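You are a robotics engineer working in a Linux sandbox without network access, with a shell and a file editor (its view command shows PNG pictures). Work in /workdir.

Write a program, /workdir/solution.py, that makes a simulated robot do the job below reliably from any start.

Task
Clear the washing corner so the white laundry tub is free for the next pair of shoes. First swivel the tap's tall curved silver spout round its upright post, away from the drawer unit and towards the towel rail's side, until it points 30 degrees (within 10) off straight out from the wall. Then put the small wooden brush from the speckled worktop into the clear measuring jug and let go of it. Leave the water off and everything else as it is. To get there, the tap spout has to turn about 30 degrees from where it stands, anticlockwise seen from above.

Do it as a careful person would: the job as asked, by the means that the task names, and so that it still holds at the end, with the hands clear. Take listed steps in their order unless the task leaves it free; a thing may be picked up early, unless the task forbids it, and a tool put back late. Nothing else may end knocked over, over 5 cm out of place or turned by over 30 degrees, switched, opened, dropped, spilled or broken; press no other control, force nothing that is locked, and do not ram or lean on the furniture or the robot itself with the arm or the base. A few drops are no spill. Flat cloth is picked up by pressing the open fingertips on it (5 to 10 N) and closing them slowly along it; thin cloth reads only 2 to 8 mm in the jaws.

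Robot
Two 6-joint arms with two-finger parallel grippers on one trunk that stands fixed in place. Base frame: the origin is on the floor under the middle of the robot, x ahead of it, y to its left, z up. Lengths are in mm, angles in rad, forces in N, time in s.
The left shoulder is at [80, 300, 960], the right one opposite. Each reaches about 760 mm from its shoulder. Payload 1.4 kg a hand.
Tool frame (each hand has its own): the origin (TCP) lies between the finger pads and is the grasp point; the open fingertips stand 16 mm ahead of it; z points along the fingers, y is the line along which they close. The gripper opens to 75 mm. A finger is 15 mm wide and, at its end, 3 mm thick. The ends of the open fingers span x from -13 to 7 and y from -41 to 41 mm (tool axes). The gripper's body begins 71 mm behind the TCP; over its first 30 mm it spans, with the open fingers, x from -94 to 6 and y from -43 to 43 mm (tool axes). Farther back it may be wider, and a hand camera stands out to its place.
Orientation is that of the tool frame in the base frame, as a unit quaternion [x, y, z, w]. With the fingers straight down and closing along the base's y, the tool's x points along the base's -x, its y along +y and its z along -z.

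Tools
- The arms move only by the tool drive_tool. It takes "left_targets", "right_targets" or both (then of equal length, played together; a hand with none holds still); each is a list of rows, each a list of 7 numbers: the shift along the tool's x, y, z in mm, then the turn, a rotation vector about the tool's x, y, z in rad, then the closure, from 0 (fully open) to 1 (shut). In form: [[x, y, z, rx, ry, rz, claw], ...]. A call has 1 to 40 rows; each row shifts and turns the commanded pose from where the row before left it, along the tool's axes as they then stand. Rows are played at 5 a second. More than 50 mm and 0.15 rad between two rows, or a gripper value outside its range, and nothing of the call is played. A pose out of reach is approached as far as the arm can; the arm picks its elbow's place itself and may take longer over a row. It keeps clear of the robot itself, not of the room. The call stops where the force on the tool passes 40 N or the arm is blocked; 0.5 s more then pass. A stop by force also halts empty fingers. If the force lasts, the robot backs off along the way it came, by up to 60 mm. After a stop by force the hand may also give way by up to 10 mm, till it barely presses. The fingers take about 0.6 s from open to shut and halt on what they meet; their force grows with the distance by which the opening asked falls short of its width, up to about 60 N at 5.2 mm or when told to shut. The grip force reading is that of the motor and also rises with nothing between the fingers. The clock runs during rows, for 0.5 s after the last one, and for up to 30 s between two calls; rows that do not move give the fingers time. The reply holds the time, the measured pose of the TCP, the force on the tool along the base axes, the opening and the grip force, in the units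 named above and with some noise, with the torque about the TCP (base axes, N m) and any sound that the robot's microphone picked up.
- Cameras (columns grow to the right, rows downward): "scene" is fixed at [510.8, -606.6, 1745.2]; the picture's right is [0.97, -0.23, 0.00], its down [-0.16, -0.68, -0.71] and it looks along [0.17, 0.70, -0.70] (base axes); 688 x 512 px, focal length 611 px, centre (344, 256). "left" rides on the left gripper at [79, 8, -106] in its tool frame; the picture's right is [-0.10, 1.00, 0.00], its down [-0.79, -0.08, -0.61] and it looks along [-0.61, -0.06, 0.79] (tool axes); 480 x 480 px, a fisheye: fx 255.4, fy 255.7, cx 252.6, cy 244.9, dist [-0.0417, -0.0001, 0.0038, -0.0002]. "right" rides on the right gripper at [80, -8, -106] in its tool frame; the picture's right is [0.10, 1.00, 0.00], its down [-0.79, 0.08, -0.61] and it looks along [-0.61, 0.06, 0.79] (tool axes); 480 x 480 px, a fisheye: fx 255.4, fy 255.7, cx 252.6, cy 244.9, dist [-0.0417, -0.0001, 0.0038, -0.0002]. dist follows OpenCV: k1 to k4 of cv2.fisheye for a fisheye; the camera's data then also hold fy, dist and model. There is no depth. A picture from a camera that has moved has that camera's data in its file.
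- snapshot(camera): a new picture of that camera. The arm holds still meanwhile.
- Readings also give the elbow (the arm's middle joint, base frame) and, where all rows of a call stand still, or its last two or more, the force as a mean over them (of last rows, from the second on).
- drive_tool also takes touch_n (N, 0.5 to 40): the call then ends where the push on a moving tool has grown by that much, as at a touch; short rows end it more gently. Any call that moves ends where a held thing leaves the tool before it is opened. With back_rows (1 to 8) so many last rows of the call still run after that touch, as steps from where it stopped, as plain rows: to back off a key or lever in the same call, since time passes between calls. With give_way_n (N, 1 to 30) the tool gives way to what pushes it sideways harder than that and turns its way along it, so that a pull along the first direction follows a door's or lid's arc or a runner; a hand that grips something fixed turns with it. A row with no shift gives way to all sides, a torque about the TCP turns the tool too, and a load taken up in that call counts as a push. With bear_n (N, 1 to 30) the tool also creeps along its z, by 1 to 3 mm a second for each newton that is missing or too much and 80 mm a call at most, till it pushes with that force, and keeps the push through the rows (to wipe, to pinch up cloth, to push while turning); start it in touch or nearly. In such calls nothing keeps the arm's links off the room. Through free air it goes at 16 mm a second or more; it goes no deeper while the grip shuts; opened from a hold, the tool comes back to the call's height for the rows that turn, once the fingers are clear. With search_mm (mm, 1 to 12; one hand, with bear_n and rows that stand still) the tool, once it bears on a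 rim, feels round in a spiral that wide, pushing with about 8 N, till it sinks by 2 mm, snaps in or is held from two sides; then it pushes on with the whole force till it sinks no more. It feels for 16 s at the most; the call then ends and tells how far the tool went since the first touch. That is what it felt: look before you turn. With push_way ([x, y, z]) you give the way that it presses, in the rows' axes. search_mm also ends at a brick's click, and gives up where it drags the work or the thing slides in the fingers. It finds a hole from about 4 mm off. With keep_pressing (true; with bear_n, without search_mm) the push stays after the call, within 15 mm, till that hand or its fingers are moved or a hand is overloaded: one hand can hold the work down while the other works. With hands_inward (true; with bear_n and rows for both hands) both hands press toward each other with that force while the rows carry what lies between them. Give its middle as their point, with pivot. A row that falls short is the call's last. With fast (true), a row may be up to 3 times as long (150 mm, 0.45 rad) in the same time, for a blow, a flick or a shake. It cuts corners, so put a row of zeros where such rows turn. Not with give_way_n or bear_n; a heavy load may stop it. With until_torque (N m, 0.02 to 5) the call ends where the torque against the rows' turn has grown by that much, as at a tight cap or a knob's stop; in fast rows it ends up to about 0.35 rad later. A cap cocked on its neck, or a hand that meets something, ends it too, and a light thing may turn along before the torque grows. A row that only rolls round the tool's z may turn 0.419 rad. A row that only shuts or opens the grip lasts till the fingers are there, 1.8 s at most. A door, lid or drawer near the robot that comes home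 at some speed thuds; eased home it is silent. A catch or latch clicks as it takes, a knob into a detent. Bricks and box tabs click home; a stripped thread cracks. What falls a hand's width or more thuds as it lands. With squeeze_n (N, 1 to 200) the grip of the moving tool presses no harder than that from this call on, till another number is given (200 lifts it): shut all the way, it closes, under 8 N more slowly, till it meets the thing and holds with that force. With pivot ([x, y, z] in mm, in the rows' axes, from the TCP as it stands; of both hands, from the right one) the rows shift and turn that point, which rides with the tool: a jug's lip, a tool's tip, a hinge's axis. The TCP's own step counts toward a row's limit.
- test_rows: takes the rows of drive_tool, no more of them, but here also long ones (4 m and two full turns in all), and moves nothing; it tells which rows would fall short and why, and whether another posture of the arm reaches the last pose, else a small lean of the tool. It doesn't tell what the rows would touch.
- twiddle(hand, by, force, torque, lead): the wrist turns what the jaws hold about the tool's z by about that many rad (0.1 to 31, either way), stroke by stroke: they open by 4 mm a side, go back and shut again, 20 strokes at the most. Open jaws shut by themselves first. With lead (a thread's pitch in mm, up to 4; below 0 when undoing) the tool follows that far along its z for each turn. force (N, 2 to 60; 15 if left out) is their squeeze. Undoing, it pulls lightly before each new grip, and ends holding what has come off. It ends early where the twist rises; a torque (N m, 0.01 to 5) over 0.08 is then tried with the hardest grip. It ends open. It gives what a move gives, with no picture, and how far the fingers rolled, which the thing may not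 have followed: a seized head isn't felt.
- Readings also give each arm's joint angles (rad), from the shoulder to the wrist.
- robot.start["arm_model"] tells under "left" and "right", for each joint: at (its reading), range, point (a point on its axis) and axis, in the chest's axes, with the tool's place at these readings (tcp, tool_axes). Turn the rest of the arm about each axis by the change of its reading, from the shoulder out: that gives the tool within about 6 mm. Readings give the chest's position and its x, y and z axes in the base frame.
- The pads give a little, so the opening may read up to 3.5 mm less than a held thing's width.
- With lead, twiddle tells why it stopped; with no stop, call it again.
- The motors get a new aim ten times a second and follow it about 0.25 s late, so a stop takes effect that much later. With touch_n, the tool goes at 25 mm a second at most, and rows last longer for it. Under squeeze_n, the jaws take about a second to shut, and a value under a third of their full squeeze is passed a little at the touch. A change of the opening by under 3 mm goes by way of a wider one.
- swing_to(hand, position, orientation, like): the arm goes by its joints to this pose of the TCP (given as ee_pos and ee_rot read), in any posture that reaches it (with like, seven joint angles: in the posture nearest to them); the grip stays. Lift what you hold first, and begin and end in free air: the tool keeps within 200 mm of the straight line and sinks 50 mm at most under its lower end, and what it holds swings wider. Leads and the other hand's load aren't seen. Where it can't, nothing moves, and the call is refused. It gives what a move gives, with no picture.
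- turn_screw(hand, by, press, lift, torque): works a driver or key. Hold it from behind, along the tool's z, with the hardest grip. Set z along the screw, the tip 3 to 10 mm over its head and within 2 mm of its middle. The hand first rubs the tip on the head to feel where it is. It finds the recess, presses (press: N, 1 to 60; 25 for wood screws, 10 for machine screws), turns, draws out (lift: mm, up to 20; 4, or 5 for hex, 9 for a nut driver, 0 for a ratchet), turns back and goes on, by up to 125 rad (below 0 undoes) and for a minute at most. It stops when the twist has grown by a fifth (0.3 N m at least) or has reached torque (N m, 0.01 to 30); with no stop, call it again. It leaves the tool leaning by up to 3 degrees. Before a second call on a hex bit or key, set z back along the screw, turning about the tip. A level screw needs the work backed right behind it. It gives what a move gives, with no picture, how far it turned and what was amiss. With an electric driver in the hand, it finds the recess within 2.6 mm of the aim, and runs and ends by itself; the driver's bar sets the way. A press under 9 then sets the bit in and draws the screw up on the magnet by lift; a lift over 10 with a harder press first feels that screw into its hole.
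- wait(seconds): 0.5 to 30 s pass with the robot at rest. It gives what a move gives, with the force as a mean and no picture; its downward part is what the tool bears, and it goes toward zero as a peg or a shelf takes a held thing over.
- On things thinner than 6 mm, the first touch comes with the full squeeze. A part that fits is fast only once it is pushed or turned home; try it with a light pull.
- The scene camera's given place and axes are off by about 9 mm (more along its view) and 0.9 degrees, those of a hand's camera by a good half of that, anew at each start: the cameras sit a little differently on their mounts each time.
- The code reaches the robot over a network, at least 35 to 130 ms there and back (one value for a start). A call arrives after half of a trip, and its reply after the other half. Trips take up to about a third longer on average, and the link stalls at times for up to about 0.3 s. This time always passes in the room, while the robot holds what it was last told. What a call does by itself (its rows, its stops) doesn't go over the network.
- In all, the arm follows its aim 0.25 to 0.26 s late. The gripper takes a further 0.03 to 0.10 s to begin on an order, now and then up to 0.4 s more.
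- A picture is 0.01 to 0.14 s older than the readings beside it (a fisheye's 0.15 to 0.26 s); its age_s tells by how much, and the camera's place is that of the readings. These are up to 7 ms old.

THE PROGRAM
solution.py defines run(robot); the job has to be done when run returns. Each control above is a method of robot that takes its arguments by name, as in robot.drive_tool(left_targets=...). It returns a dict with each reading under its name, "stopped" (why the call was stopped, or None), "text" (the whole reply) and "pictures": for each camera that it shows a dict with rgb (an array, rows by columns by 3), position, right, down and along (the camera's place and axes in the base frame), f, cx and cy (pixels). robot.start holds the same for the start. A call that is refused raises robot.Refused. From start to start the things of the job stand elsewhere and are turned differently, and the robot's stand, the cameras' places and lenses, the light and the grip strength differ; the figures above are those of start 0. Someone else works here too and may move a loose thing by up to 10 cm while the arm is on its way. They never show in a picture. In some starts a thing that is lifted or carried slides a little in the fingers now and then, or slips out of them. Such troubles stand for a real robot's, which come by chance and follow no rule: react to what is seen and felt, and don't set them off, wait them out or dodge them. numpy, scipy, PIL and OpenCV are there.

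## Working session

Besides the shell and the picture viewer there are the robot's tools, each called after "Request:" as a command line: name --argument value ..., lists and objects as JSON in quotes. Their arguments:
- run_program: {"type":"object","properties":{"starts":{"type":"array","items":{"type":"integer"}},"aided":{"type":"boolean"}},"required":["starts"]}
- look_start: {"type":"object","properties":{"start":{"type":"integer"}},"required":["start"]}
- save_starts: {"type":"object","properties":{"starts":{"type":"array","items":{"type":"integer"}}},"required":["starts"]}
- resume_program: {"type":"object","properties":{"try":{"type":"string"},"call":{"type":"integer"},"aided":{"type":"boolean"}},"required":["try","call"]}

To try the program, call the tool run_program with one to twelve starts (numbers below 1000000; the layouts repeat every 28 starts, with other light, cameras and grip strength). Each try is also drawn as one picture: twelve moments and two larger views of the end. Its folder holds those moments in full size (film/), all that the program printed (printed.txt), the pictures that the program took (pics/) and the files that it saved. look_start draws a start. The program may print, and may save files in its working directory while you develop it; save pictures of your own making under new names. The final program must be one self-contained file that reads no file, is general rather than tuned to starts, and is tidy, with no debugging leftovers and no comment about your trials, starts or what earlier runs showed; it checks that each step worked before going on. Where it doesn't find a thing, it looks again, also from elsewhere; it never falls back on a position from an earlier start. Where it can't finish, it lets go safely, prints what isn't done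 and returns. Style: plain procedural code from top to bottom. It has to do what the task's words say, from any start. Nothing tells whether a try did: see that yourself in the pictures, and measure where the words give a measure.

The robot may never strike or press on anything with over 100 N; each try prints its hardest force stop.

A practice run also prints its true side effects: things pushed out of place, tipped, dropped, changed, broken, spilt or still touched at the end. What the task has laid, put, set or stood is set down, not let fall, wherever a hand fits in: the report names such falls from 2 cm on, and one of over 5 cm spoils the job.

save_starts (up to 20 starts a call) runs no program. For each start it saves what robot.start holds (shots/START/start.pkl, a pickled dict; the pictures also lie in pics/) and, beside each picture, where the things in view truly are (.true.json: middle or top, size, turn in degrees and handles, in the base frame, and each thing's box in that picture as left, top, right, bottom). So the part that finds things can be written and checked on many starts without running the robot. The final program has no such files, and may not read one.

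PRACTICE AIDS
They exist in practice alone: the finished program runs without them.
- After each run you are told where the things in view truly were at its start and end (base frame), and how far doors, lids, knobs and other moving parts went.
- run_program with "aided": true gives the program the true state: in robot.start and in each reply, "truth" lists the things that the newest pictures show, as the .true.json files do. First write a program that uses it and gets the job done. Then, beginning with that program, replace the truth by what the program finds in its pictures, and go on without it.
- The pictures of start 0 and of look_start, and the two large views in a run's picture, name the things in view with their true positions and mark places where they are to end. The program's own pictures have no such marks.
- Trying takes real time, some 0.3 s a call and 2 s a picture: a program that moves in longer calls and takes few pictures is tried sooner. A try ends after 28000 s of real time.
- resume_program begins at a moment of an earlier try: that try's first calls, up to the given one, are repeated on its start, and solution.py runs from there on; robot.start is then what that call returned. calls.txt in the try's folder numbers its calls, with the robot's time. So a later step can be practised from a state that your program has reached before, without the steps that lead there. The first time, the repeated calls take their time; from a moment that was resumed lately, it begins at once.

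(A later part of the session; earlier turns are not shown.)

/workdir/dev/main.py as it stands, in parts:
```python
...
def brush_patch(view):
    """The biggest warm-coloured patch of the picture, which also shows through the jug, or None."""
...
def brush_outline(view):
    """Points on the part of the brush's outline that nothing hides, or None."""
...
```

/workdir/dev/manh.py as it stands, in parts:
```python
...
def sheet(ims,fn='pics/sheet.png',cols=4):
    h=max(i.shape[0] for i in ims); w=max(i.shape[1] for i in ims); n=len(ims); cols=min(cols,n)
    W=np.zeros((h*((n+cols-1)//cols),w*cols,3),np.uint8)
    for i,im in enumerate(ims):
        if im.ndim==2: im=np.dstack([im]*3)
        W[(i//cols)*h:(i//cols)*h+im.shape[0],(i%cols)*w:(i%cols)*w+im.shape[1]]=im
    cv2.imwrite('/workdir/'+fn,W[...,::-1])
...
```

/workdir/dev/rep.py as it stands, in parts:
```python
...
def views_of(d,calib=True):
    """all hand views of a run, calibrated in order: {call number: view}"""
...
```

```bash
cd /workdir; sed -n 660,970p dev/main.py
```

```text
    hand['grip'] = np.linalg.inv(view['tool']) @ brush
    return True


# ---------------------------------------------------------------- the worktop

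def map_worktop(front_view, side_view, room):
    """Note the worktop's front and side edges, from its speckle, and the dark things that stand on it."""
    xs, ys = np.arange(400, 900, 2), np.arange(-200, 560, 2)
    cells = combinations(xs, ys, [room['top']]).reshape(len(xs), len(ys), 3)

    def from_above(view):
        shade = np.nan_to_num(sample(view, np.log(view['rgb'].mean(2) + 10), cells)).astype(np.float32)
        shade = cv2.GaussianBlur(shade, (0, 0), 0.8)
        return shade, np.log(np.abs(cv2.Sobel(shade, -1, 1, 1)) + 0.003)

    def steepest_rise(profile):
        return 12 + np.convolve(profile, np.r_[np.ones(12), -np.ones(12)], 'valid').argmax()

    shade, speckle = from_above(front_view)
    middle = np.abs(ys - front_view['tool'][1, 3]) < 100
    front = steepest_rise(np.median(speckle[:80, middle], 1))
    side = steepest_rise(np.median(from_above(side_view)[1][front + 15:front + 90, ys < room['jug'][1] + 30], 0))
    dark = cv2.medianBlur(shade, 5) < np.median(shade[front:front + 100, middle]) - 0.65
    patch = brush_patch(front_view)
    ignored = front_view['hidden'] | (patch is not None and grown(patch, 15))
    dark &= sample(front_view, ignored.astype(float), cells) == 0
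    dark[:front + 10] = dark[:, :side + 15] = False
    room.update({'front': xs[front] + 12, 'side': ys[side] + 5, 'corner': np.array([xs[0], ys[0]]),
                 'free': 2 * distance_transform_edt(~opened(dark, 4))})


def clearance(room, points, hollow=False):
    """How far the nearest of the points stays from the jug and the other things on the worktop."""
    x, y, z = np.moveaxis((points - room['jug']) @ turn(room['handle'] * UP), -1, 0)
    beyond = np.hypot(x, y) - jug_radius(z)
    wall = np.hypot(beyond if hollow else np.maximum(beyond, 0), np.maximum(z - JUG_HEIGHT, 0))
    handle = np.max([x - HANDLE_OUT, JUG_RIM - x, np.abs(y) - 12, z - HANDLE_TOP], 0)
    cells = np.clip((points[..., :2] - room['corner']) / 2, 0, np.array(room['free'].shape) - 1).astype(int)
    others = np.maximum(room['free'][cells[..., 0], cells[..., 1]], z - 250)
    return np.min([wall, handle, others], 0).min(-1)


def survey(robot, hand, room):
    """Look over the worktop and note where the jug stands. Gives the brush's middle and the views."""
    x, y, z = hand['points'][1]
    for places in (((380, -100, -15), (400, -260, 0), (390, 40, -30)),
                   ((360, -40, -10), (450, -200, -10), (330, -160, 10))):
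        views = look_round(robot, hand, [facing([x + ahead, y + aside, z + 160], heading, 30)
                                         for ahead, aside, heading in places])
        middle = brush_middle(views)
        if middle is None:
            continue
        top = room.get('top') or place(find_lying_brush(views, middle[2] - 16, 20), BRUSH)[:, 2].min()
        foot, score = find_jug(views, np.array([x + 600, y - 130, top]), 250)
        if score > 5 and all(find_jug([view], foot, 0)[1] > 0.5 * score for view in views):
            room.update({'top': top, 'jug': foot, 'handle': find_handle(views, foot)})
            map_worktop(views[0], views[1], room)
            return middle, views
    return None, []


def travel(robot, hand, room, angles):
    """Go to these joint angles, lifting the hand just enough to keep it and the brush off everything."""
    holding = hand['grip'] is not None
    points = hand_points(opening(hand))
    if holding:
        points = np.concatenate([points, place(hand['grip'], BRUSH)])
    ends = tool_poses(hand, [hand['aim'], angles])
    options = []
    for height in ends[:, 2, 3].max() + np.arange(0, 250, 25):
        raised = [leaned_to_reach(hand, shifted(end, (height - end[2, 3]) * UP)) if height > end[2, 3] + 1 else stop
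                  for end, stop in zip(ends, (hand['aim'], angles))]
        stops = [hand['aim'], *raised, angles]
        swept = place(tool_poses(hand, [hand['aim'], *joint_path(hand, stops, 10)]), points)
        gaps = np.minimum(clearance(room, swept), swept[..., 2].min(1) - room['top'] + 8)
        options.append((gaps.min(), stops))
        if gaps.min() > min(22, gaps[0] - 2, gaps[-1] - 2):
            break
    stops = max(options, key=lambda option: option[0])[1]
    return drive(robot, hand, joint_path(hand, stops, 20 if holding else 32))


# ---------------------------------------------------------------- moving the brush

def pinch_turn(yaw, roll, pitch):
    """The tool's turn for a brush that lies along yaw; pitch points the fingers that way (degrees)."""
    return euler('ZXY', yaw, roll, -pitch) @ np.diag([1, -1, -1])


def pinches(ends, alongs, pitches, rolls):
    """Tool poses that pinch a brush lying at the origin along x, and how awkward each of them is."""
    end, along, pitch, roll = combinations(ends, alongs, pitches, rolls).T
    rotation = pinch_turn(end, roll, pitch)
    frames = pose(rotation, along[:, None] * level(np.radians(end)) - rotation @ FINGERTIPS)
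    lowest = place(frames, hand_points(PICK_OPENING))[..., 2].min(1)
    frames = shifted(frames, -lowest[:, None] * UP)
    upper_tip = place(frames, FINGERTIPS + [[0, -17, 0], [0, 17, 0]])[..., 2].max(1)
    return frames, np.abs(roll) + 3 * np.maximum(upper_tip - 10, 0), along, pitch


def end_pinches(pitches, rolls):
    """Pinches near one end, which let the brush hang upright when the hand leans over the jug."""
    frames, cost, _, pitch = pinches([0, 180], [-26], pitches, rolls)
    return frames, cost + 0.7 * np.abs(pitch - 22)


def pinch_costs(hand, room, targets, cost):
    """The costs raised where the hand comes near anything, and endless where the arm does not reach."""
    gap = clearance(room, place(targets, hand_points(PICK_OPENING)))
    reached = solve(hand, targets)[1] & solve(hand, shifted(targets, 20 * UP), 0.04)[1]
    return np.where(reached, cost + 2 * np.maximum(20 - gap, 0) + 10 * np.maximum(5 - gap, 0), np.inf)


def plan_pinch(hand, room, brush, patience):
    """The best pinch of the lying brush and whether it is one by the end, or (None, False)."""
    ground = pose(turn(bearing(brush[:3, 0]) * UP), [*brush[:2, 3], place(brush, BRUSH)[:, 2].min()])
    frames, cost = end_pinches(np.arange(-10, 31, 4), steps(24, 4))
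    cost = pinch_costs(hand, room, ground @ frames, cost)
    if cost.min() < patience:
        return ground @ frames[cost.argmin()], True
    frames, cost, along, pitch = pinches([0, 180], [-22, -5, 10, 24], np.arange(-50, 31, 4), steps(35, 5))
    cost = pinch_costs(hand, room, ground @ frames, cost + 0.3 * np.abs(along - 5) + 0.2 * np.abs(pitch))
    return (ground @ frames[cost.argmin()] if cost.min() < 150 else None), False


def pick_up(robot, hand, watcher, room, brush, patience):
    """Take the brush, checking from close by where it lies. Tells whether it is held by its end."""
    set_opening(robot, hand, PICK_OPENING)
    target, by_end = plan_pinch(hand, room, brush, patience)
    for _ in range(4):
        if target is None or not travel(robot, hand, room, leaned_to_reach(hand, shifted(target, 55 * UP))):
            return False
        brush = find_lying_brush([look(robot, hand)], room['top'], 5)
        if brush is None or jug_moved(robot, watcher, room):
            return False
        before = target
        target, by_end = plan_pinch(hand, room, brush, patience + 10 * by_end)
        if target is not None and np.abs((target - before) * [60, 60, 60, 1]).max() < 20:
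            break
    else:
        return False
    if not approach(robot, hand, [shifted(target, 22 * UP)]):
        return False
    latest = find_lying_brush([look(robot, hand)], place(brush, BRUSH)[:, 2].min(), 3)
    if latest is None or np.linalg.norm(latest[:3, 3] - brush[:3, 3]) > 12:
        print('The brush has been moved.')
        return False
    target = shifted(target, latest[:3, 3] - brush[:3, 3])
    approach(robot, hand, [shifted(target, 8 * UP), target, target])
    set_opening(robot, hand, 0)
    grip = np.linalg.inv(tool_pose(hand)) @ latest
    hand['grip'] = shifted(grip, [0, -grip[1, 3], 0])
    move(robot, hand, shifted(tool_pose(hand), 30 * UP))
    return check_grip(hand, look(robot, hand)) and by_end


def plan_set_down(hand, room):
    """The tool pose that lays the held brush on a free spot where its end is easy to take, or None."""
    grip, here = hand['grip'], tool_pose(hand)[:3, 3]
    spots = combinations(room['front'] + np.arange(40, 120, 12), room['side'] + np.arange(50, 400, 25),
                         [room['top']], [-120, -105, -90, -75, -60])
    spots[:, 3] += np.degrees(outward(hand, spots[:, :3]))
    grounds = pose(turn(np.radians(spots[:, 3:]) * UP), spots[:, :3])
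    corners = place(grounds, BRUSH + 17 * UP)
    inside = np.minimum(corners[..., 0] - room['front'], corners[..., 1] - room['side']).min(1)
    free = (inside > 18) & (clearance(room, corners) > 25)
    if not free.any():
        return None
    grounds = grounds[free]
    cost = 0.03 * np.linalg.norm(spots[free, :3] - here, axis=1) + 0.4 * np.maximum(40 - inside[free], 0)

    frames, awkward = end_pinches([12, 22], steps(16, 8))
    retakes = pinch_costs(hand, room, (grounds[:, None] @ frames).reshape(-1, 4, 4), np.tile(awkward, len(grounds)))
    cost += np.minimum(retakes.reshape(len(grounds), -1).min(1), 100)

    along = grip[:3, 0] * np.sign(grip[0, 0])
    end, roll = combinations([0, 180], steps(16, 8)).T
    rotation = pinch_turn(end, roll, np.degrees(np.arctan2(along[2], along[0])))
    frames = pose(rotation, -rotation @ grip[:3, 3])
    lowest = place(frames, np.concatenate([place(grip, BRUSH), hand_points(PICK_OPENING)]))[..., 2].min(1)
    targets = (grounds[:, None] @ shifted(frames, (2 - lowest[:, None]) * UP)).reshape(-1, 4, 4)
    cost = pinch_costs(hand, room, targets, (cost[:, None] + 0.6 * np.abs(roll)).ravel())
    return targets[cost.argmin()] if np.isfinite(cost.min()) else None


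def set_down(robot, hand, room, fallback):
    """Lay the held brush on the worktop: on a handier spot, else with the fallback pose."""
    target = plan_set_down(hand, room)
    if target is None:
        target = fallback
    for _ in range(2):
        if (travel(robot, hand, room, solve(hand, shifted(target, 20 * UP), PLAY_MARGIN)[0][0])
                or opening(hand) < 20):
            break
    if opening(hand) > 20:
        approach(robot, hand, [shifted(target, 8 * UP), target, target])
    set_opening(robot, hand, PICK_OPENING)


def plan_lowering(hand, room):
    """The tool poses over and in the jug that bring the held brush nearest to its floor, or None."""
    foot, brush, fingers = room['jug'], place(hand['grip'], BRUSH), hand_points(RELEASE_OPENING)
    middle = hand['grip'][:3, 3]
    best, plan = 0, None
    for swing in steps(30, 15):
        heading = outward(hand, foot) + np.radians(swing)
        above = facing(foot, np.degrees(heading), np.arange(40, 111, 2))
        above = shifted(above, -above[:, :3, :3] @ middle)
        above = shifted(above, (foot[2] + JUG_HEIGHT + 22 - place(above, brush)[..., 2].min(1))[:, None] * UP)
        upright = np.abs((above @ hand['grip'])[:, 2, 0]) * solve(hand, above)[1]
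        if upright.max() < 0.7:
            continue
        above = above[upright.argmax()]
        lean, past, height = combinations(np.arange(40, 109, 4), np.arange(-48, 43, 6),
                                          JUG_HEIGHT + np.arange(-50, 31, 4)).T
        inside = facing(foot + past[:, None] * level(heading) + height[:, None] * UP, np.degrees(heading), lean)
        spare = np.full(len(inside), 12.0)
        for share in np.linspace(1, 0.1, 10):
            frames = between(above, inside, share)
            spare = np.min([spare, clearance(room, place(frames, brush), True) - 9,
                            2 * (clearance(room, place(frames, fingers), True) - 5)], 0)
            inside, spare = inside[spare > 0], spare[spare > 0]
        if not len(inside):
            continue
        fall = place(inside, brush)[..., 2].min(1) - foot[2]
        merit = (100 - fall + 1.5 * spare - 0.15 * abs(swing)) * (fall > 12) * solve(hand, inside)[1]
        if merit.max() > best:
            best, plan = merit.max(), (above, inside[merit.argmax()])
    return plan


def lower_into_jug(robot, hand, watcher, room):
    """Carry the brush over the jug, lower it in and let go. It stays in the jaws if that cannot be done."""
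    for _ in range(4):
        foot = room['jug']
        heading = outward(hand, foot)
        short = np.clip(foot[0] - room['front'] - 70, 30, 130)
        lookout = facing(foot - short * level(heading) + (JUG_HEIGHT + 115) * UP, np.degrees(heading), 52)
        travel(robot, hand, room, leaned_to_reach(hand, lookout))
        view = look(robot, hand)
        if not check_grip(hand, view):
            return
        room['jug'], score = find_jug([view], foot, 130)
        if score < 4:
            room['jug'] = foot
            return
        if np.linalg.norm(room['jug'] - foot) > 25:
            room['handle'] = find_handle([view], room['jug'])
            watch_jug(robot, watcher, room)
            continue
        room['watched'] = find_jug([look(robot, watcher)], room['watched'], 24)[0]
        plan = plan_lowering(hand, room)
        if plan is None:
            return
        above, inside = plan
        planned = place(hand['grip'], BRUSH)
        travel(robot, hand, room, solve(hand, above)[0][0])
        if not check_grip(hand, look(robot, hand)):
            return
        if np.abs(place(hand['grip'], BRUSH) - planned).max() > 8 or jug_moved(robot, watcher, room):
            continue
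        if approach(robot, hand, [between(above, inside, share) for share in (0.1, 0.5, 0.85, 1)]):
            set_opening(robot, hand, RELEASE_OPENING)
            robot.wait(seconds=1)
        move(robot, hand, above, 15)
        if hand['grip'] is None:
            return


def put_brush_in_jug(robot, hand, watcher):
    """Work at it till the pictures show the brush in the jug. Tells whether they do."""
    room = {}
    for attempt in range(9):
        middle, views = survey(robot, hand, room)
        if middle is None:
            print('The brush and the jug are not both to be seen.')
            return False
        if np.linalg.norm((middle - room['jug'])[:2]) < JUG_FOOT:
            return middle[2] < room['jug'][2] + JUG_HEIGHT
        if attempt == 8 or abs(middle[2] - room['top'] - 16) > 40:
            return False
        watch_jug(robot, watcher, room)
        brush = find_lying_brush(views, room['top'], 5)
        by_end = pick_up(robot, hand, watcher, room, brush, 28 + 8 * attempt)
        taken_at = shifted(tool_pose(hand), -22 * UP)
        if by_end:
            lower_into_jug(robot, hand, watcher, room)
        if hand['grip'] is not None:
            set_down(robot, hand, room, taken_at)
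        if hand['claw'] == 1:
            set_opening(robot, hand, PICK_OPENING)
        here = tool_pose(hand)
        travel(robot, hand, room, leaned_to_reach(hand, shifted(here, (room['top'] + 240 - here[2, 3]) * UP)))


def run(robot):
    left, right = make_hand(robot.start, 'left'), make_hand(robot.start, 'right')
    parked = {}
    for hand in (right, left):
        parked[hand['name']] = leaned_to_reach(hand, shifted(tool_pose(hand), 150 * UP))
        glide(robot, hand, parked[hand['name']])
    if not swivel_spout(robot, right):
        print('Not done: the spout is not at its goal, and the brush is not in the jug.')
    elif not put_brush_in_jug(robot, left, right):
        print('Not done: the brush is not in the jug.')
    else:
        print('Done: the spout is turned and the brush is in the jug.')
    for hand in (right, left):
        glide(robot, hand, parked[hand['name']])
```

```bash
cd /workdir; cat dev/harness.py; cat dev/brief.py; cat dev/rep.py; cat dev/ed.py; cat dev/build.sh; nproc
```

```text
# ======== dev harness
import pickle, traceback, time, sys
np.set_printoptions(precision=1, suppress=True, linewidth=200)
LOG = []; OUT = []; TRUTH = {}
def say(*a): OUT.append(' '.join(str(x) for x in a))
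def _axis(t):
    a = np.radians(t['yaw']); return np.r_[np.array(t['centre'][:2]) - 14.4 * np.array([np.cos(a), np.sin(a)]), t['foot_top_z'][0]]
class _Robot:
    def __init__(s, r): s.r = r; s.start = r.start; s.Refused = r.Refused; LOG.append(('start', {}, r.start)); s.note(r.start)
    def note(s, out):
        for t in out.get('truth', []) or []:
            o = TRUTH.get(t['name']); TRUTH[t['name']] = t
            key = lambda t: (t.get('centre'), t.get('yaw'), t.get('tilt'), t.get('now'))
            if o is None and t['name'] in ('suede brush', 'measuring jug') or o is not None and key(o) != key(t): say('      TRUTH', t['name'], *key(t))
    def __getattr__(s, n):
        def f(**k):
            out = getattr(s.r, n)(**k); LOG.append((n, k, out))
            if n == 'drive_tool':
                h = 'left' if 'left_targets' in k else 'right'
                say('   #%d' % (len(LOG) - 1), out['time_s'], h[0], len(k[h + '_targets']), np.round(out[h + '_ee_pos']), 'F', np.round(out[h + '_wrist_force']), 'o', out[h + '_opening'], out['stopped'] or '', *[(x, out[x]) for x in out if 'sound' in x or 'heard' in x or 'out of reach' in x])
            else: say('   #%d' % (len(LOG) - 1), n, k)
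            s.note(out); return out
        return f
def _wrap(name, show):
    fn = globals()[name]
    def g(*a, **k):
        t0 = time.process_time(); r = fn(*a, **k)
        try: say(name, '%.1fs' % (time.process_time() - t0), show(r, *a))
        except Exception as e: say(name, 'show failed', repr(e))
        return r
    globals()[name] = g
def _T(n): return TRUTH.get(n)
def _fmt(*a): return ' '.join(str(x) for x in a)
def _spout(r, *a):
    t = _T('tap spout')
    return None if r is None else _fmt(r * [1, 1, 1, 57.3], 'err', t and (r - np.r_[t['pivot'], np.radians(t['now'])]) * [1, 1, 1, 57.3])
def _brush(r, *a):
    t = _T('suede brush')
    if r is None: return None
    y = np.degrees(bearing(r[:3, 0]))
    return _fmt(r[:3, 3], '%.0f' % y, 'up %.1f' % r[2, 2], 'err', t and (r[:3, 3] - t['centre'], round((y - t['yaw'] + 90) % 180 - 90, 1)))
def _jug(r, views, near, reach):
    t = _T('measuring jug'); return _fmt(len(views), reach, r[0], '%.1f' % r[1], 'err', t and r[0] - _axis(t))
def _tool(f): return _fmt(f[:3, 3], 'z', np.round(f[:3, 2] * 100), 'x', np.round(f[:3, 0] * 100))
def _grip(r, hand, view):
    g = hand['grip']; t = _T('suede brush')
    if g is None: return r
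    a = g[:3, 0] * np.sign(g[0, 0])
    return _fmt(g[:3, 3], 't %.0f' % np.degrees(np.arctan2(a[2], a[0])), 'world err', t and (view['tool'] @ g)[:3, 3] - t['centre'], 'offs', np.degrees(hand['offsets']))
_wrap('find_spout', _spout); _wrap('find_lying_brush', _brush); _wrap('find_jug', _jug); _wrap('check_grip', _grip)
_wrap('mount_shift', lambda r, *a: r); _wrap('brush_middle', lambda r, *a: r)
_wrap('find_handle', lambda r, *a: _fmt('%.0f' % np.degrees(r), _T('measuring jug') and _T('measuring jug')['yaw'] % 360))
_wrap('map_worktop', lambda r, v, w, room: _fmt(room['front'], room['side'], '%.1f' % room['top']))
_wrap('plan_pinch', lambda r, *a: _fmt(r[0] is not None and _tool(r[0]), r[1]))
_wrap('plan_set_down', lambda r, *a: r is not None and _tool(r))
_wrap('plan_lowering', lambda r, hand, room: r is not None and _fmt(_tool(r[1]), 'from', r[0][2, 3].round(), 'fall', (place(r[1] @ hand['grip'], BRUSH)[:, 2].min() - room['jug'][2] - 4).round()))
_print = print
def print(*a): say('>>', *a); _print(*a)
_run = run
def run(robot):
    try: _run(_Robot(robot))
    except Exception: say(traceback.format_exc()); _print(traceback.format_exc()[-900:])
    pickle.dump(LOG, open('log.pkl', 'wb')); open('out.txt', 'w').write('\n'.join(OUT) + '\n')
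import sys,re,glob
for d in sys.argv[1:]:
    print('=====',d)
    for l in open(d+'/out.txt'):
        l=l.rstrip().replace('np.float64','').replace('array','')
        if re.match(r'\s+#',l) and not re.search(r' o [\d.]+ \S',l): continue
        if re.match(r'find_jug \S+ 1 0 ',l) or 'TRUTH suede' in l or 'TRUTH tap' in l or l.startswith('brush_middle'): continue
        print(re.sub(r' +',' ',l)[:170])
import sys,pickle,time; sys.path.insert(0,'/workdir/dev')
import numpy as np, cv2
from manh import sheet
import main as M
from main import *
np.set_printoptions(precision=1,suppress=True,linewidth=200)
def views_of(d,calib=True):
    """all hand views of a run, calibrated in order: {call number: view}"""
    L=pickle.load(open(d+'/log.pkl','rb')); st=L[0][2]; H={n:make_hand(st,n) for n in('left','right')}; V={}; T={}; first={'left':[],'right':[]}
    for i,(n,k,r) in enumerate(L):
        for t in r.get('truth',[]) or []: T[t['name']]=t
        if n=='drive_tool':
            for nm,h in H.items():
                h['reply']=r; h['aim']=np.array(r[nm+'_joint angles'])[[0,1,3,4,5,6]]
        if n=='snapshot':
            h=H[k['camera']]; v=V[i]=note_picture(h,r['pictures'][k['camera']]); v['truth']=dict(T); v['hand']=k['camera']
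            f=first[k['camera']]; f.append(v)
            if len(f)==(3 if k['camera']=='left' else 2):
                h['mount shift']=mount_shift(f)
                for u in f: locate_view(h,u)
    return V,H,L
def dots(im,v,P,col=(255,0,0),r=1):
    for u in project(v,np.asarray(P,float).reshape(-1,3)): cv2.circle(im,(int(round(u[0])),int(round(u[1]))),r,col,-1)
def spout_pts(s):
    bend=np.linspace(0,np.pi,16); out=np.r_[np.zeros(9),95-95*np.cos(bend),np.full(5,190)]
    up=np.r_[np.linspace(10,SPOUT_BEND,10)[:-1],SPOUT_BEND+95*np.sin(bend),np.linspace(SPOUT_BEND,SPOUT_MOUTH,6)[1:]]
    return s[:3]-out[:,None]*level(s[3])+up[:,None]*UP
def rep(a,b,f='/workdir/dev/main.py',n=1):
    s=open(f).read(); assert s.count(a)==n,(s.count(a),a); open(f,'w').write(s.replace(a,b))
def func(name,new,f='/workdir/dev/main.py'):
    import re
    s=open(f).read(); i=s.index('\ndef '+name+'(')+1; m=re.search(r'\n\n\n(def |# ---)',s[i:]); j=i+m.start() if m else len(s)-1
    open(f,'w').write(s[:i]+new.strip('\n')+s[j:])
cd /workdir; cat dev/main.py dev/harness.py > solution.py
2
```

```bash
cd /workdir; sed -n 1,110p runs/009_start7/out.txt | sed 's/np.float64//g; s/array//g' | cut -c1-200 | sed -n 28,110p; cat dev/manh.py | grep -n "def sheet" -A14
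```

```text
      TRUTH tap spout [926.0, -387.0, 1130.0] None None 28.3
   #17 30.2 r 7 [ 743. -430. 1057.] F [ 6. -1. -1.] o 75.0 
   #18 32.8 r 10 [ 602. -178. 1088.] F [4. 1. 0.] o 75.0 
   #19 snapshot {'camera': 'right'}
   #20 35.6 r 10 [ 599. -450. 1092.] F [-5.  3. -2.] o 75.0 
   #21 snapshot {'camera': 'right'}
find_spout 0.7s [ 992.8 -348.1  936.1   28.2] err [ -2.2   1.9 -13.9  -0.1]
>> The spout stands at 28 degrees.
   #22 38.3 l 6 [ 456.  202. 1120.] F [-4.  2. -5.] o 75.0 
   #23 snapshot {'camera': 'left'}
   #24 40.4 l 6 [ 477.   41. 1122.] F [-1.  1. -0.] o 75.0 
   #25 snapshot {'camera': 'left'}
   #26 43.4 l 11 [ 474.  341. 1116.] F [4. 0. 1.] o 75.0 
   #27 snapshot {'camera': 'left'}
mount_shift 0.0s [ 1.1 -2.4 -3.2]
brush_middle 0.1s [506.8  89.9 873.2]
find_lying_brush 0.3s [504.   89.9 882.8] 90 up 1.0 err (([ 1. ,  2.9, -2.2]), (-1.1))
find_jug 0.4s 3 250 [686.8  28.9 866.3] 14.4 err [-0.7  1.5 -3.7]
find_jug 0.0s 1 0 [690.8  25.9 863.3] 16.0 err [ 3.3 -1.5 -6.7]
find_jug 0.0s 1 0 [689.8  29.9 864.3] 14.4 err [ 2.3  2.5 -5.7]
find_jug 0.0s 1 0 [689.8  25.9 865.3] 13.8 err [ 2.3 -1.5 -4.7]
find_handle 0.0s 60 54.0
map_worktop 0.1s 466 -33 866.3
   #28 47.7 r 12 [ 639. -233. 1130.] F [2. 0. 1.] o 75.0 
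   #29 snapshot {'camera': 'right'}
find_jug 0.1s 1 24 [685.8  32.9 867.3] 17.6 err [-1.7  5.5 -2.7]
find_lying_brush 0.4s [504.   89.9 882.8] 90 up 1.0 err (([ 1. ,  2.9, -2.2]), (-1.1))
   #30 50.1 l 4 [ 472.  341. 1117.] F [ 3. -0.  0.] o 59.8 
plan_pinch 0.1s [504.1 126.7 881.9] z [ -0. -37. -93.] x [ -0. -93.  37.] True
   #31 56.6 l 29 [504. 128. 941.] F [-9.  1. -1.] o 59.8 
   #32 snapshot {'camera': 'left'}
find_lying_brush 0.1s [501.6  85.9 888.7] -90 up 1.0 err (([-1.4, -1.1,  3.7]), (-0.6))
   #33 snapshot {'camera': 'right'}
find_jug 0.1s 1 130 [686.8  32.9 866.3] 17.5 err [-0.7  5.5 -3.7]
plan_pinch 0.1s [501.3 122.7 888.1] z [  0. -37. -93.] x [  1. -93.  37.] True
   #34 58.9 l 5 [503. 123. 910.] F [1. 1. 2.] o 59.8 
   #35 snapshot {'camera': 'left'}
find_lying_brush 0.2s [501.6  85.9 888. ] -90 up 1.0 err (([-1.4, -1.1,  3. ]), (-0.7))
   #36 60.6 l 3 [501. 122. 896.] F [0. 0. 0.] o 59.8 
   #37 61.8 l 3 [502. 122. 890.] F [0. 0. 1.] o 59.8 
   #38 62.8 l 2 [501. 123. 888.] F [ 1. -0.  2.] o 59.8 
   #39 65.4 l 4 [500. 122. 887.] F [-1.  0.  2.] o 32.9 
      TRUTH suede brush [502.0, 86.0, 886.0] -88.0 0 None
   #40 67.0 l 5 [497. 123. 906.] F [ 4.  0. -1.] o 32.9 
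      TRUTH suede brush [499.0, 87.0, 903.0] -88.0 2 None
   #41 snapshot {'camera': 'left'}
check_grip 0.1s [35.4 -0.7 14.7] t 27 world err [-1.4 -1.7  2.2] offs [ 0.  -0.1 -0.1 -1.8  1.   2.8]
   #42 76.0 l 40 [ 550.   88. 1115.] F [ 2. -0. -0.] o 32.9 
      TRUTH suede brush [534.0, 80.0, 1085.0] -158.0 70 None
   #43 78.0 l 7 [ 565.   82. 1126.] F [-4.  2. -2.] o 32.9 
      TRUTH suede brush [553.0, 82.0, 1094.0] 165.0 75 None
   #44 snapshot {'camera': 'left'}
check_grip 0.1s [33.9 -0.8 15.9] t 22 world err [ 3.8  2.  -5.1] offs [ 0.1 -0.1 -0.1 -1.8  1.   2.9]
find_jug 0.1s 1 130 [687.8  28.9 868.3] 13.8 err [ 0.3  1.5 -1.7]
   #45 snapshot {'camera': 'right'}
find_jug 0.1s 1 24 [687.8  32.9 866.3] 17.1 err [ 0.3  5.5 -3.7]
plan_lowering 2.2s [ 687.8   28.9 1011.3] z [ 83. -36. -44.] x [-40.  17. -90.] from 1121.0 fall 51.0
   #46 83.7 l 11 [ 680.   33. 1111.] F [-4.  2. -1.] o 32.9 
      TRUTH suede brush [679.0, 28.0, 1091.0] -35.0 97 None
   #47 snapshot {'camera': 'left'}
check_grip 0.1s [28.4 -1.1 25.4] t -14 world err [15.1 -3.  -9.4] offs [ 0.  -0.1 -0.1 -1.8  0.9  2.8]
   #48 86.8 l 11 [ 570.   81. 1120.] F [ 3. -2.  0.] o 32.9 
      TRUTH suede brush [559.0, 81.0, 1088.0] 162.0 75 None
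   #49 snapshot {'camera': 'left'}
check_grip 0.1s [32.6 -0.8 15.2] t 17 world err [ 3.7  1.9 -2.8] offs [-0.  -0.1 -0.1 -1.8  0.9  2.7]
find_jug 0.1s 1 130 [687.8  29.9 870.3] 14.3 err [0.3 2.5 0.3]
   #50 snapshot {'camera': 'right'}
find_jug 0.1s 1 24 [687.8  34.9 865.3] 17.2 err [ 0.3  7.5 -4.7]
plan_lowering 2.2s [ 698.8   25.2 1013.3] z [ 85. -37. -37.] x [-34.  15. -93.] from 1122.0 fall 53.0
   #51 92.4 l 11 [ 680.   33. 1125.] F [ 3. -2.  3.] o 32.9 
      TRUTH suede brush [680.0, 27.0, 1094.0] -34.0 98 None
   #52 snapshot {'camera': 'left'}
      TRUTH suede brush [680.0, 27.0, 1092.0] -35.0 98 None
check_grip 0.1s [31.5 -1.1 19.7] t 12 world err [ 9.3  0.5 -4.4] offs [-0.1 -0.1 -0.1 -1.8  0.9  2.7]
   #53 95.5 l 11 [ 570.   81. 1119.] F [ 3. -2.  2.] o 32.9 
      TRUTH suede brush [558.0, 81.0, 1087.0] 162.0 75 None
   #54 snapshot {'camera': 'left'}
check_grip 0.1s [32.6 -0.8 15.4] t 17 world err [ 3.7  2.1 -2.9] offs [-0.1 -0.1 -0.1 -1.8  0.9  2.7]
find_jug 0.1s 1 130 [687.8  29.9 868.3] 15.1 err [ 0.3  2.5 -1.7]
   #55 snapshot {'camera': 'right'}
find_jug 0.1s 1 24 [686.8  30.9 868.3] 17.3 err [-0.7  3.5 -1.7]
plan_lowering 2.4s [ 698.8   25.2 1011.3] z [ 85. -37. -37.] x [-34.  15. -93.] from 1120.0 fall 52.0
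   #56 101.3 l 11 [ 679.   34. 1120.] F [-4.  2. -1.] o 32.9 
53:def sheet(ims,fn='pics/sheet.png',cols=4):
54-    h=max(i.shape[0] for i in ims); w=max(i.shape[1] for i in ims); n=len(ims); cols=min(cols,n)
55-    W=np.zeros((h*((n+cols-1)//cols),w*cols,3),np.uint8)
56-    for i,im in enumerate(ims):
57-        if im.ndim==2: im=np.dstack([im]*3)
58-        W[(i//cols)*h:(i//cols)*h+im.shape[0],(i%cols)*w:(i%cols)*w+im.shape[1]]=im
59-    cv2.imwrite('/workdir/'+fn,W[...,::-1])
60-if __name__=='__main__':
61-    np.set_printoptions(precision=1,suppress=True,linewidth=200)
62-    for s in range(0):
63-        st=pickle.load(open(f'shots/{s}/start.pkl','rb')); o=[]
64-        for k in('scene','left','right'):
65-            c=st['pictures'][k]
66-            w,sd,*_=manhattan(c,None if k=='scene' else hand_mask(c,pose_of(st,k)))
67-            o+=[k,np.degrees(w),np.degrees(sd)]
```

```bash
cd /workdir/dev; cat > t20.py <<'E'
from rep import *
V,H,L=views_of('/workdir/runs/009_start7')
ims=[]
for i in (41,44,47):
    v=V[i]; im=v['rgb'].copy(); o=brush_outline(v)
    if o is not None:
        for u in o: cv2.circle(im,tuple(int(x) for x in u),1,(0,255,0),-1)
    ims.append(im)
    im2=v['rgb'].copy(); im2[v['hidden']]=im2[v['hidden']]//2+np.array([0,0,100],np.uint8); p=brush_patch(v); im2[p,0]=255; ims.append(im2)
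sheet(ims[::2]+ims[1::2])
E
rm -f ../pics/sheet.png; python t20.py
```

```text
(no output)
```

View /workdir/pics/sheet.png

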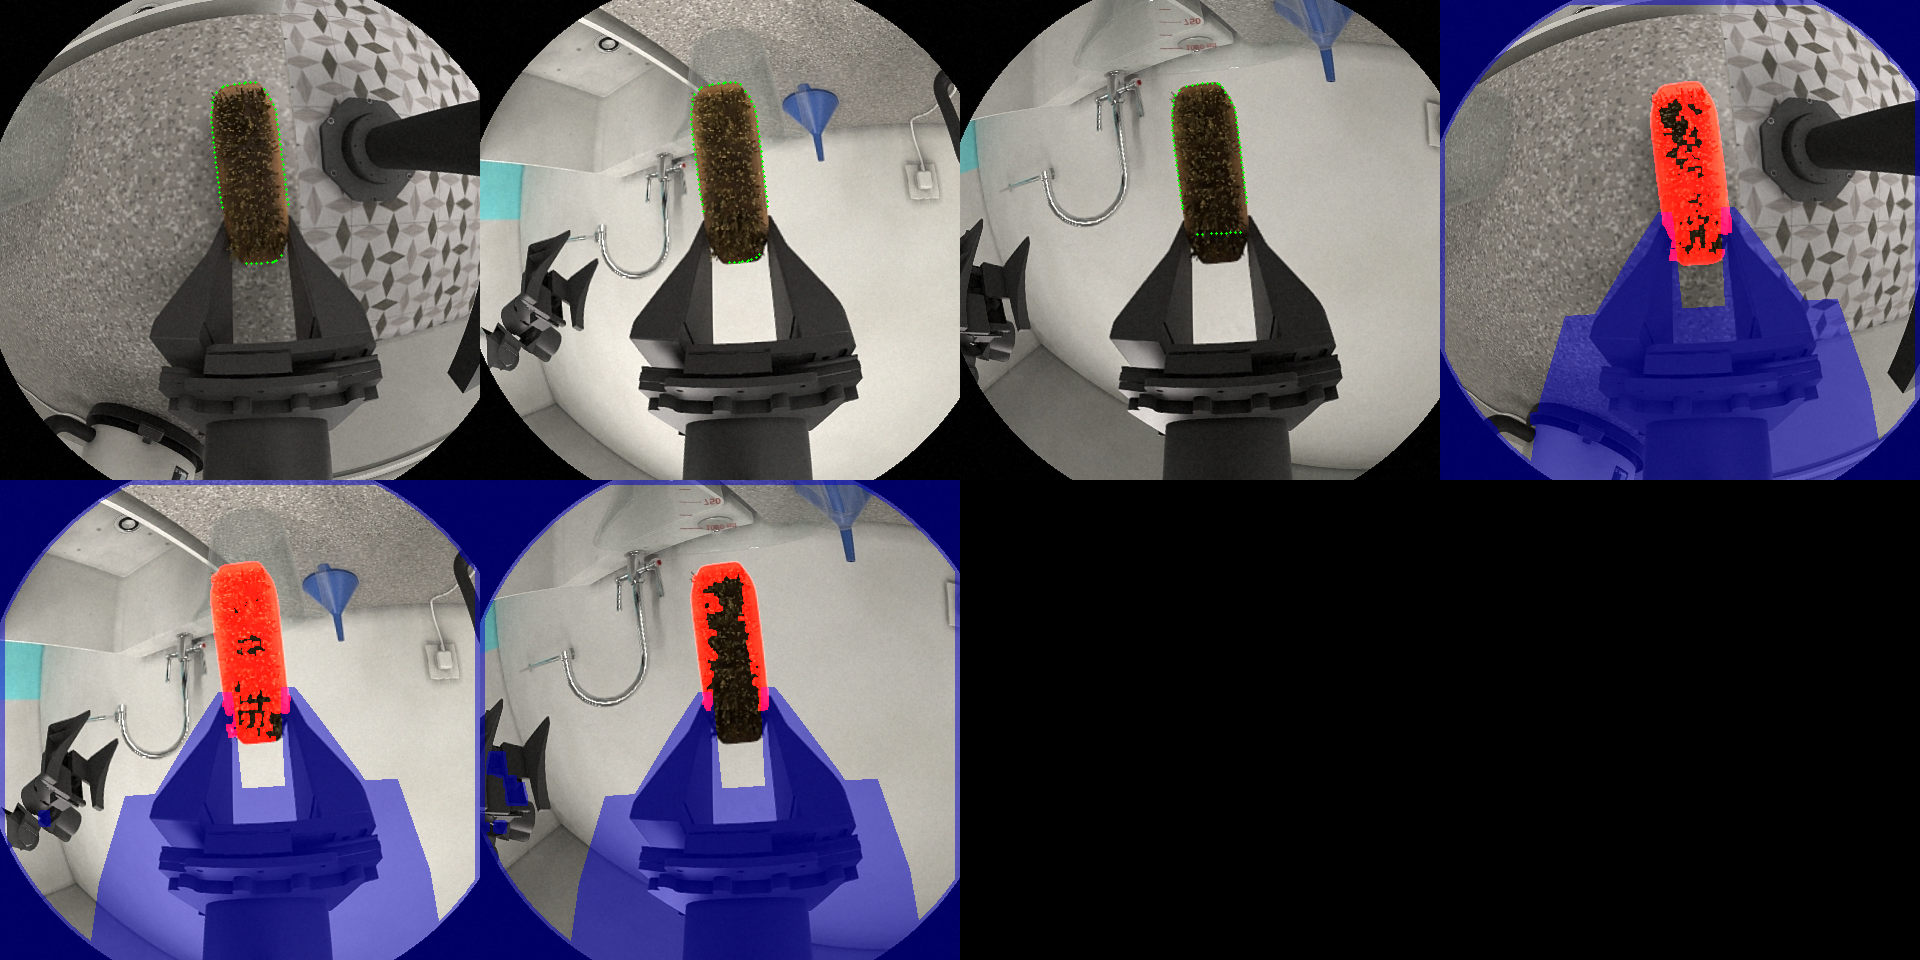

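```bash
cd /workdir; grep -n "out of reach\|stopped\|>>" runs/009_start7/out.txt | cut -c1-200 | head -40; grep -n "#13[0-9]\|#14[0-9]" runs/009_start7/out.txt | head -1
```

```text
11:>> The spout stands at 1 degrees.
35:>> The spout stands at 28 degrees.
307:>> The jug has been moved.
847:>> Not done: the brush is not in the jug.
266:   #130 248.7 l 7 [521.  97. 908.] F [ 1. -1.  2.] o 59.8 
```

```bash
cd /workdir; awk '/#112 /,/#150 /' runs/009_start7/out.txt | sed 's/np.float64//g; s/array//g' | grep -v "find_jug\|snapshot" | cut -c1-170
```

```text
   #112 218.9 l 3 [526.  99. 936.] F [-1. -0.  0.] o 32.9 
      TRUTH suede brush [543.0, 121.0, 918.0] 50.0 31 None
   #113 220.1 l 3 [524. 100. 925.] F [ 5. -3.  4.] o 32.9 
      TRUTH suede brush [542.0, 122.0, 908.0] 50.0 29 None
   #114 221.3 l 3 [526.  98. 912.] F [ 4. -3.  4.] o 32.9 
      TRUTH suede brush [544.0, 121.0, 901.0] 51.0 19 None
   #115 222.4 l 2 [526.  99. 912.] F [ 4. -3.  3.] o 32.9 
   #116 224.0 l 4 [526. 102. 912.] F [ 3. -2.  1.] o 59.8 
      TRUTH suede brush [542.0, 122.0, 885.0] 49.0 0 None
   #117 226.6 l 10 [ 529.  102. 1099.] F [ 5. -1.  3.] o 59.8 
   #118 230.8 l 18 [ 463.  196. 1116.] F [ 0. -1. -2.] o 59.8 
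   #120 233.0 l 6 [ 480.   39. 1121.] F [ 6. -4.  5.] o 59.8 
   #122 236.1 l 11 [ 472.  340. 1117.] F [7. 0. 3.] o 59.8 
brush_middle 0.1s [544.1 124.6 875.1]
find_handle 0.0s 64 54.0
map_worktop 0.1s 466 -29 866.3
   #124 238.0 r 2 [ 639. -229. 1129.] F [-2. -0. -1.] o 75.0 
find_lying_brush 0.3s [541.8 126.4 883.3] 50 up 1.0 err (([-0.2,  4.4, -1.7]), (0.7))
   #126 240.0 l 4 [ 472.  340. 1117.] F [ 3. -0.  2.] o 59.8 
plan_pinch 0.1s [518.   98.3 882. ] z [ 24.  29. -93.] x [60. 71. 37.] True
   #127 246.0 l 26 [519.  97. 943.] F [-3.  2.  0.] o 59.8 
find_lying_brush 0.1s [545.1 124.3 887. ] -131 up 1.0 err (([3.1, 2.3, 2. ]), (-0.3))
plan_pinch 0.1s [520.9  96.6 886.3] z [ 25.  28. -93.] x [61. 70. 37.] True
   #130 248.7 l 7 [521.  97. 908.] F [ 1. -1.  2.] o 59.8 
find_lying_brush 0.1s [545.  123.6 885.2] -131 up 1.0 err (([3. , 1.6, 0.2]), (-0.2))
   #132 250.2 l 3 [521.  96. 894.] F [ 4. -4.  1.] o 59.8 
   #133 251.4 l 3 [522.  96. 885.] F [ 2. -3.  3.] o 59.8 
   #134 253.8 l 4 [521.  97. 885.] F [ 0. -1.  2.] o 32.9 
      TRUTH suede brush [542.0, 122.0, 886.0] 49.0 0 None
   #135 255.4 l 5 [520.  97. 910.] F [-2.  2. -1.] o 32.9 
      TRUTH suede brush [542.0, 123.0, 910.0] 49.0 1 None
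check_grip 0.1s [35.3 -0.2 16. ] t 25 world err [ 3.2  2.2 -1.1] offs [-0.1 -0.1 -0.1 -1.7  0.7  2.5]
   #137 264.6 l 40 [ 560.   88. 1115.] F [ 3. -1. -1.] o 32.9 
      TRUTH suede brush [551.0, 93.0, 1085.0] 126.0 71 None
   #138 266.2 l 5 [ 565.   84. 1126.] F [-2.  0. -1.] o 32.9 
      TRUTH suede brush [555.0, 82.0, 1097.0] 154.0 75 None
check_grip 0.1s [35.5 -0.1 16.4] t 27 world err [ 1.4  5.9 -8.6] offs [-0.1 -0.1 -0.1 -1.7  0.7  2.5]
plan_lowering 2.7s [ 687.8   32.9 1008.3] z [ 83. -35. -44.] x [-40.  17. -90.] from 1119.0 fall 51.0
   #141 272.4 l 11 [ 682.   33. 1080.] F [19. -8. 12.] o 32.9 
      TRUTH suede brush [679.0, 27.0, 1027.0] 137.0 90 None
check_grip 0.1s [16.1 -1.6 19.9] t -6 world err [13.2 -0.1 26.5] offs [-0.1 -0.1 -0.1 -1.7  0.7  2.5]
   #143 275.6 l 11 [ 568.   83. 1092.] F [ 9. -4.  8.] o 32.9 
      TRUTH suede brush [554.0, 84.0, 1061.0] 156.0 69 None
check_grip 0.1s [32.8 -0.  15.4] t 17 world err [ 2.2  3.  -3.2] offs [-0.1 -0.1 -0.1 -1.7  0.7  2.6]
plan_lowering 2.7s [ 696.8   24.1 1010.3] z [ 85. -37. -37.] x [-34.  15. -93.] from 1119.0 fall 52.0
   #146 281.7 l 11 [ 679.   33. 1057.] F [18. -8. 12.] o 32.9 
      TRUTH suede brush [677.0, 29.0, 1024.0] 158.0 89 None
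      TRUTH measuring jug [753.0, 12.0, 942.0] 55.0 0 None
check_grip 0.1s [34.2 -0.1 17.2] t 23 world err [ 3.   2.5 -5. ] offs [-0.1 -0.1 -0.1 -1.7  0.7  2.5]
>> The jug has been moved.
   #149 285.2 l 11 [ 570.   80. 1081.] F [18. -8. 13.] o 32.9 
      TRUTH suede brush [556.0, 82.0, 1050.0] 156.0 68 None
```

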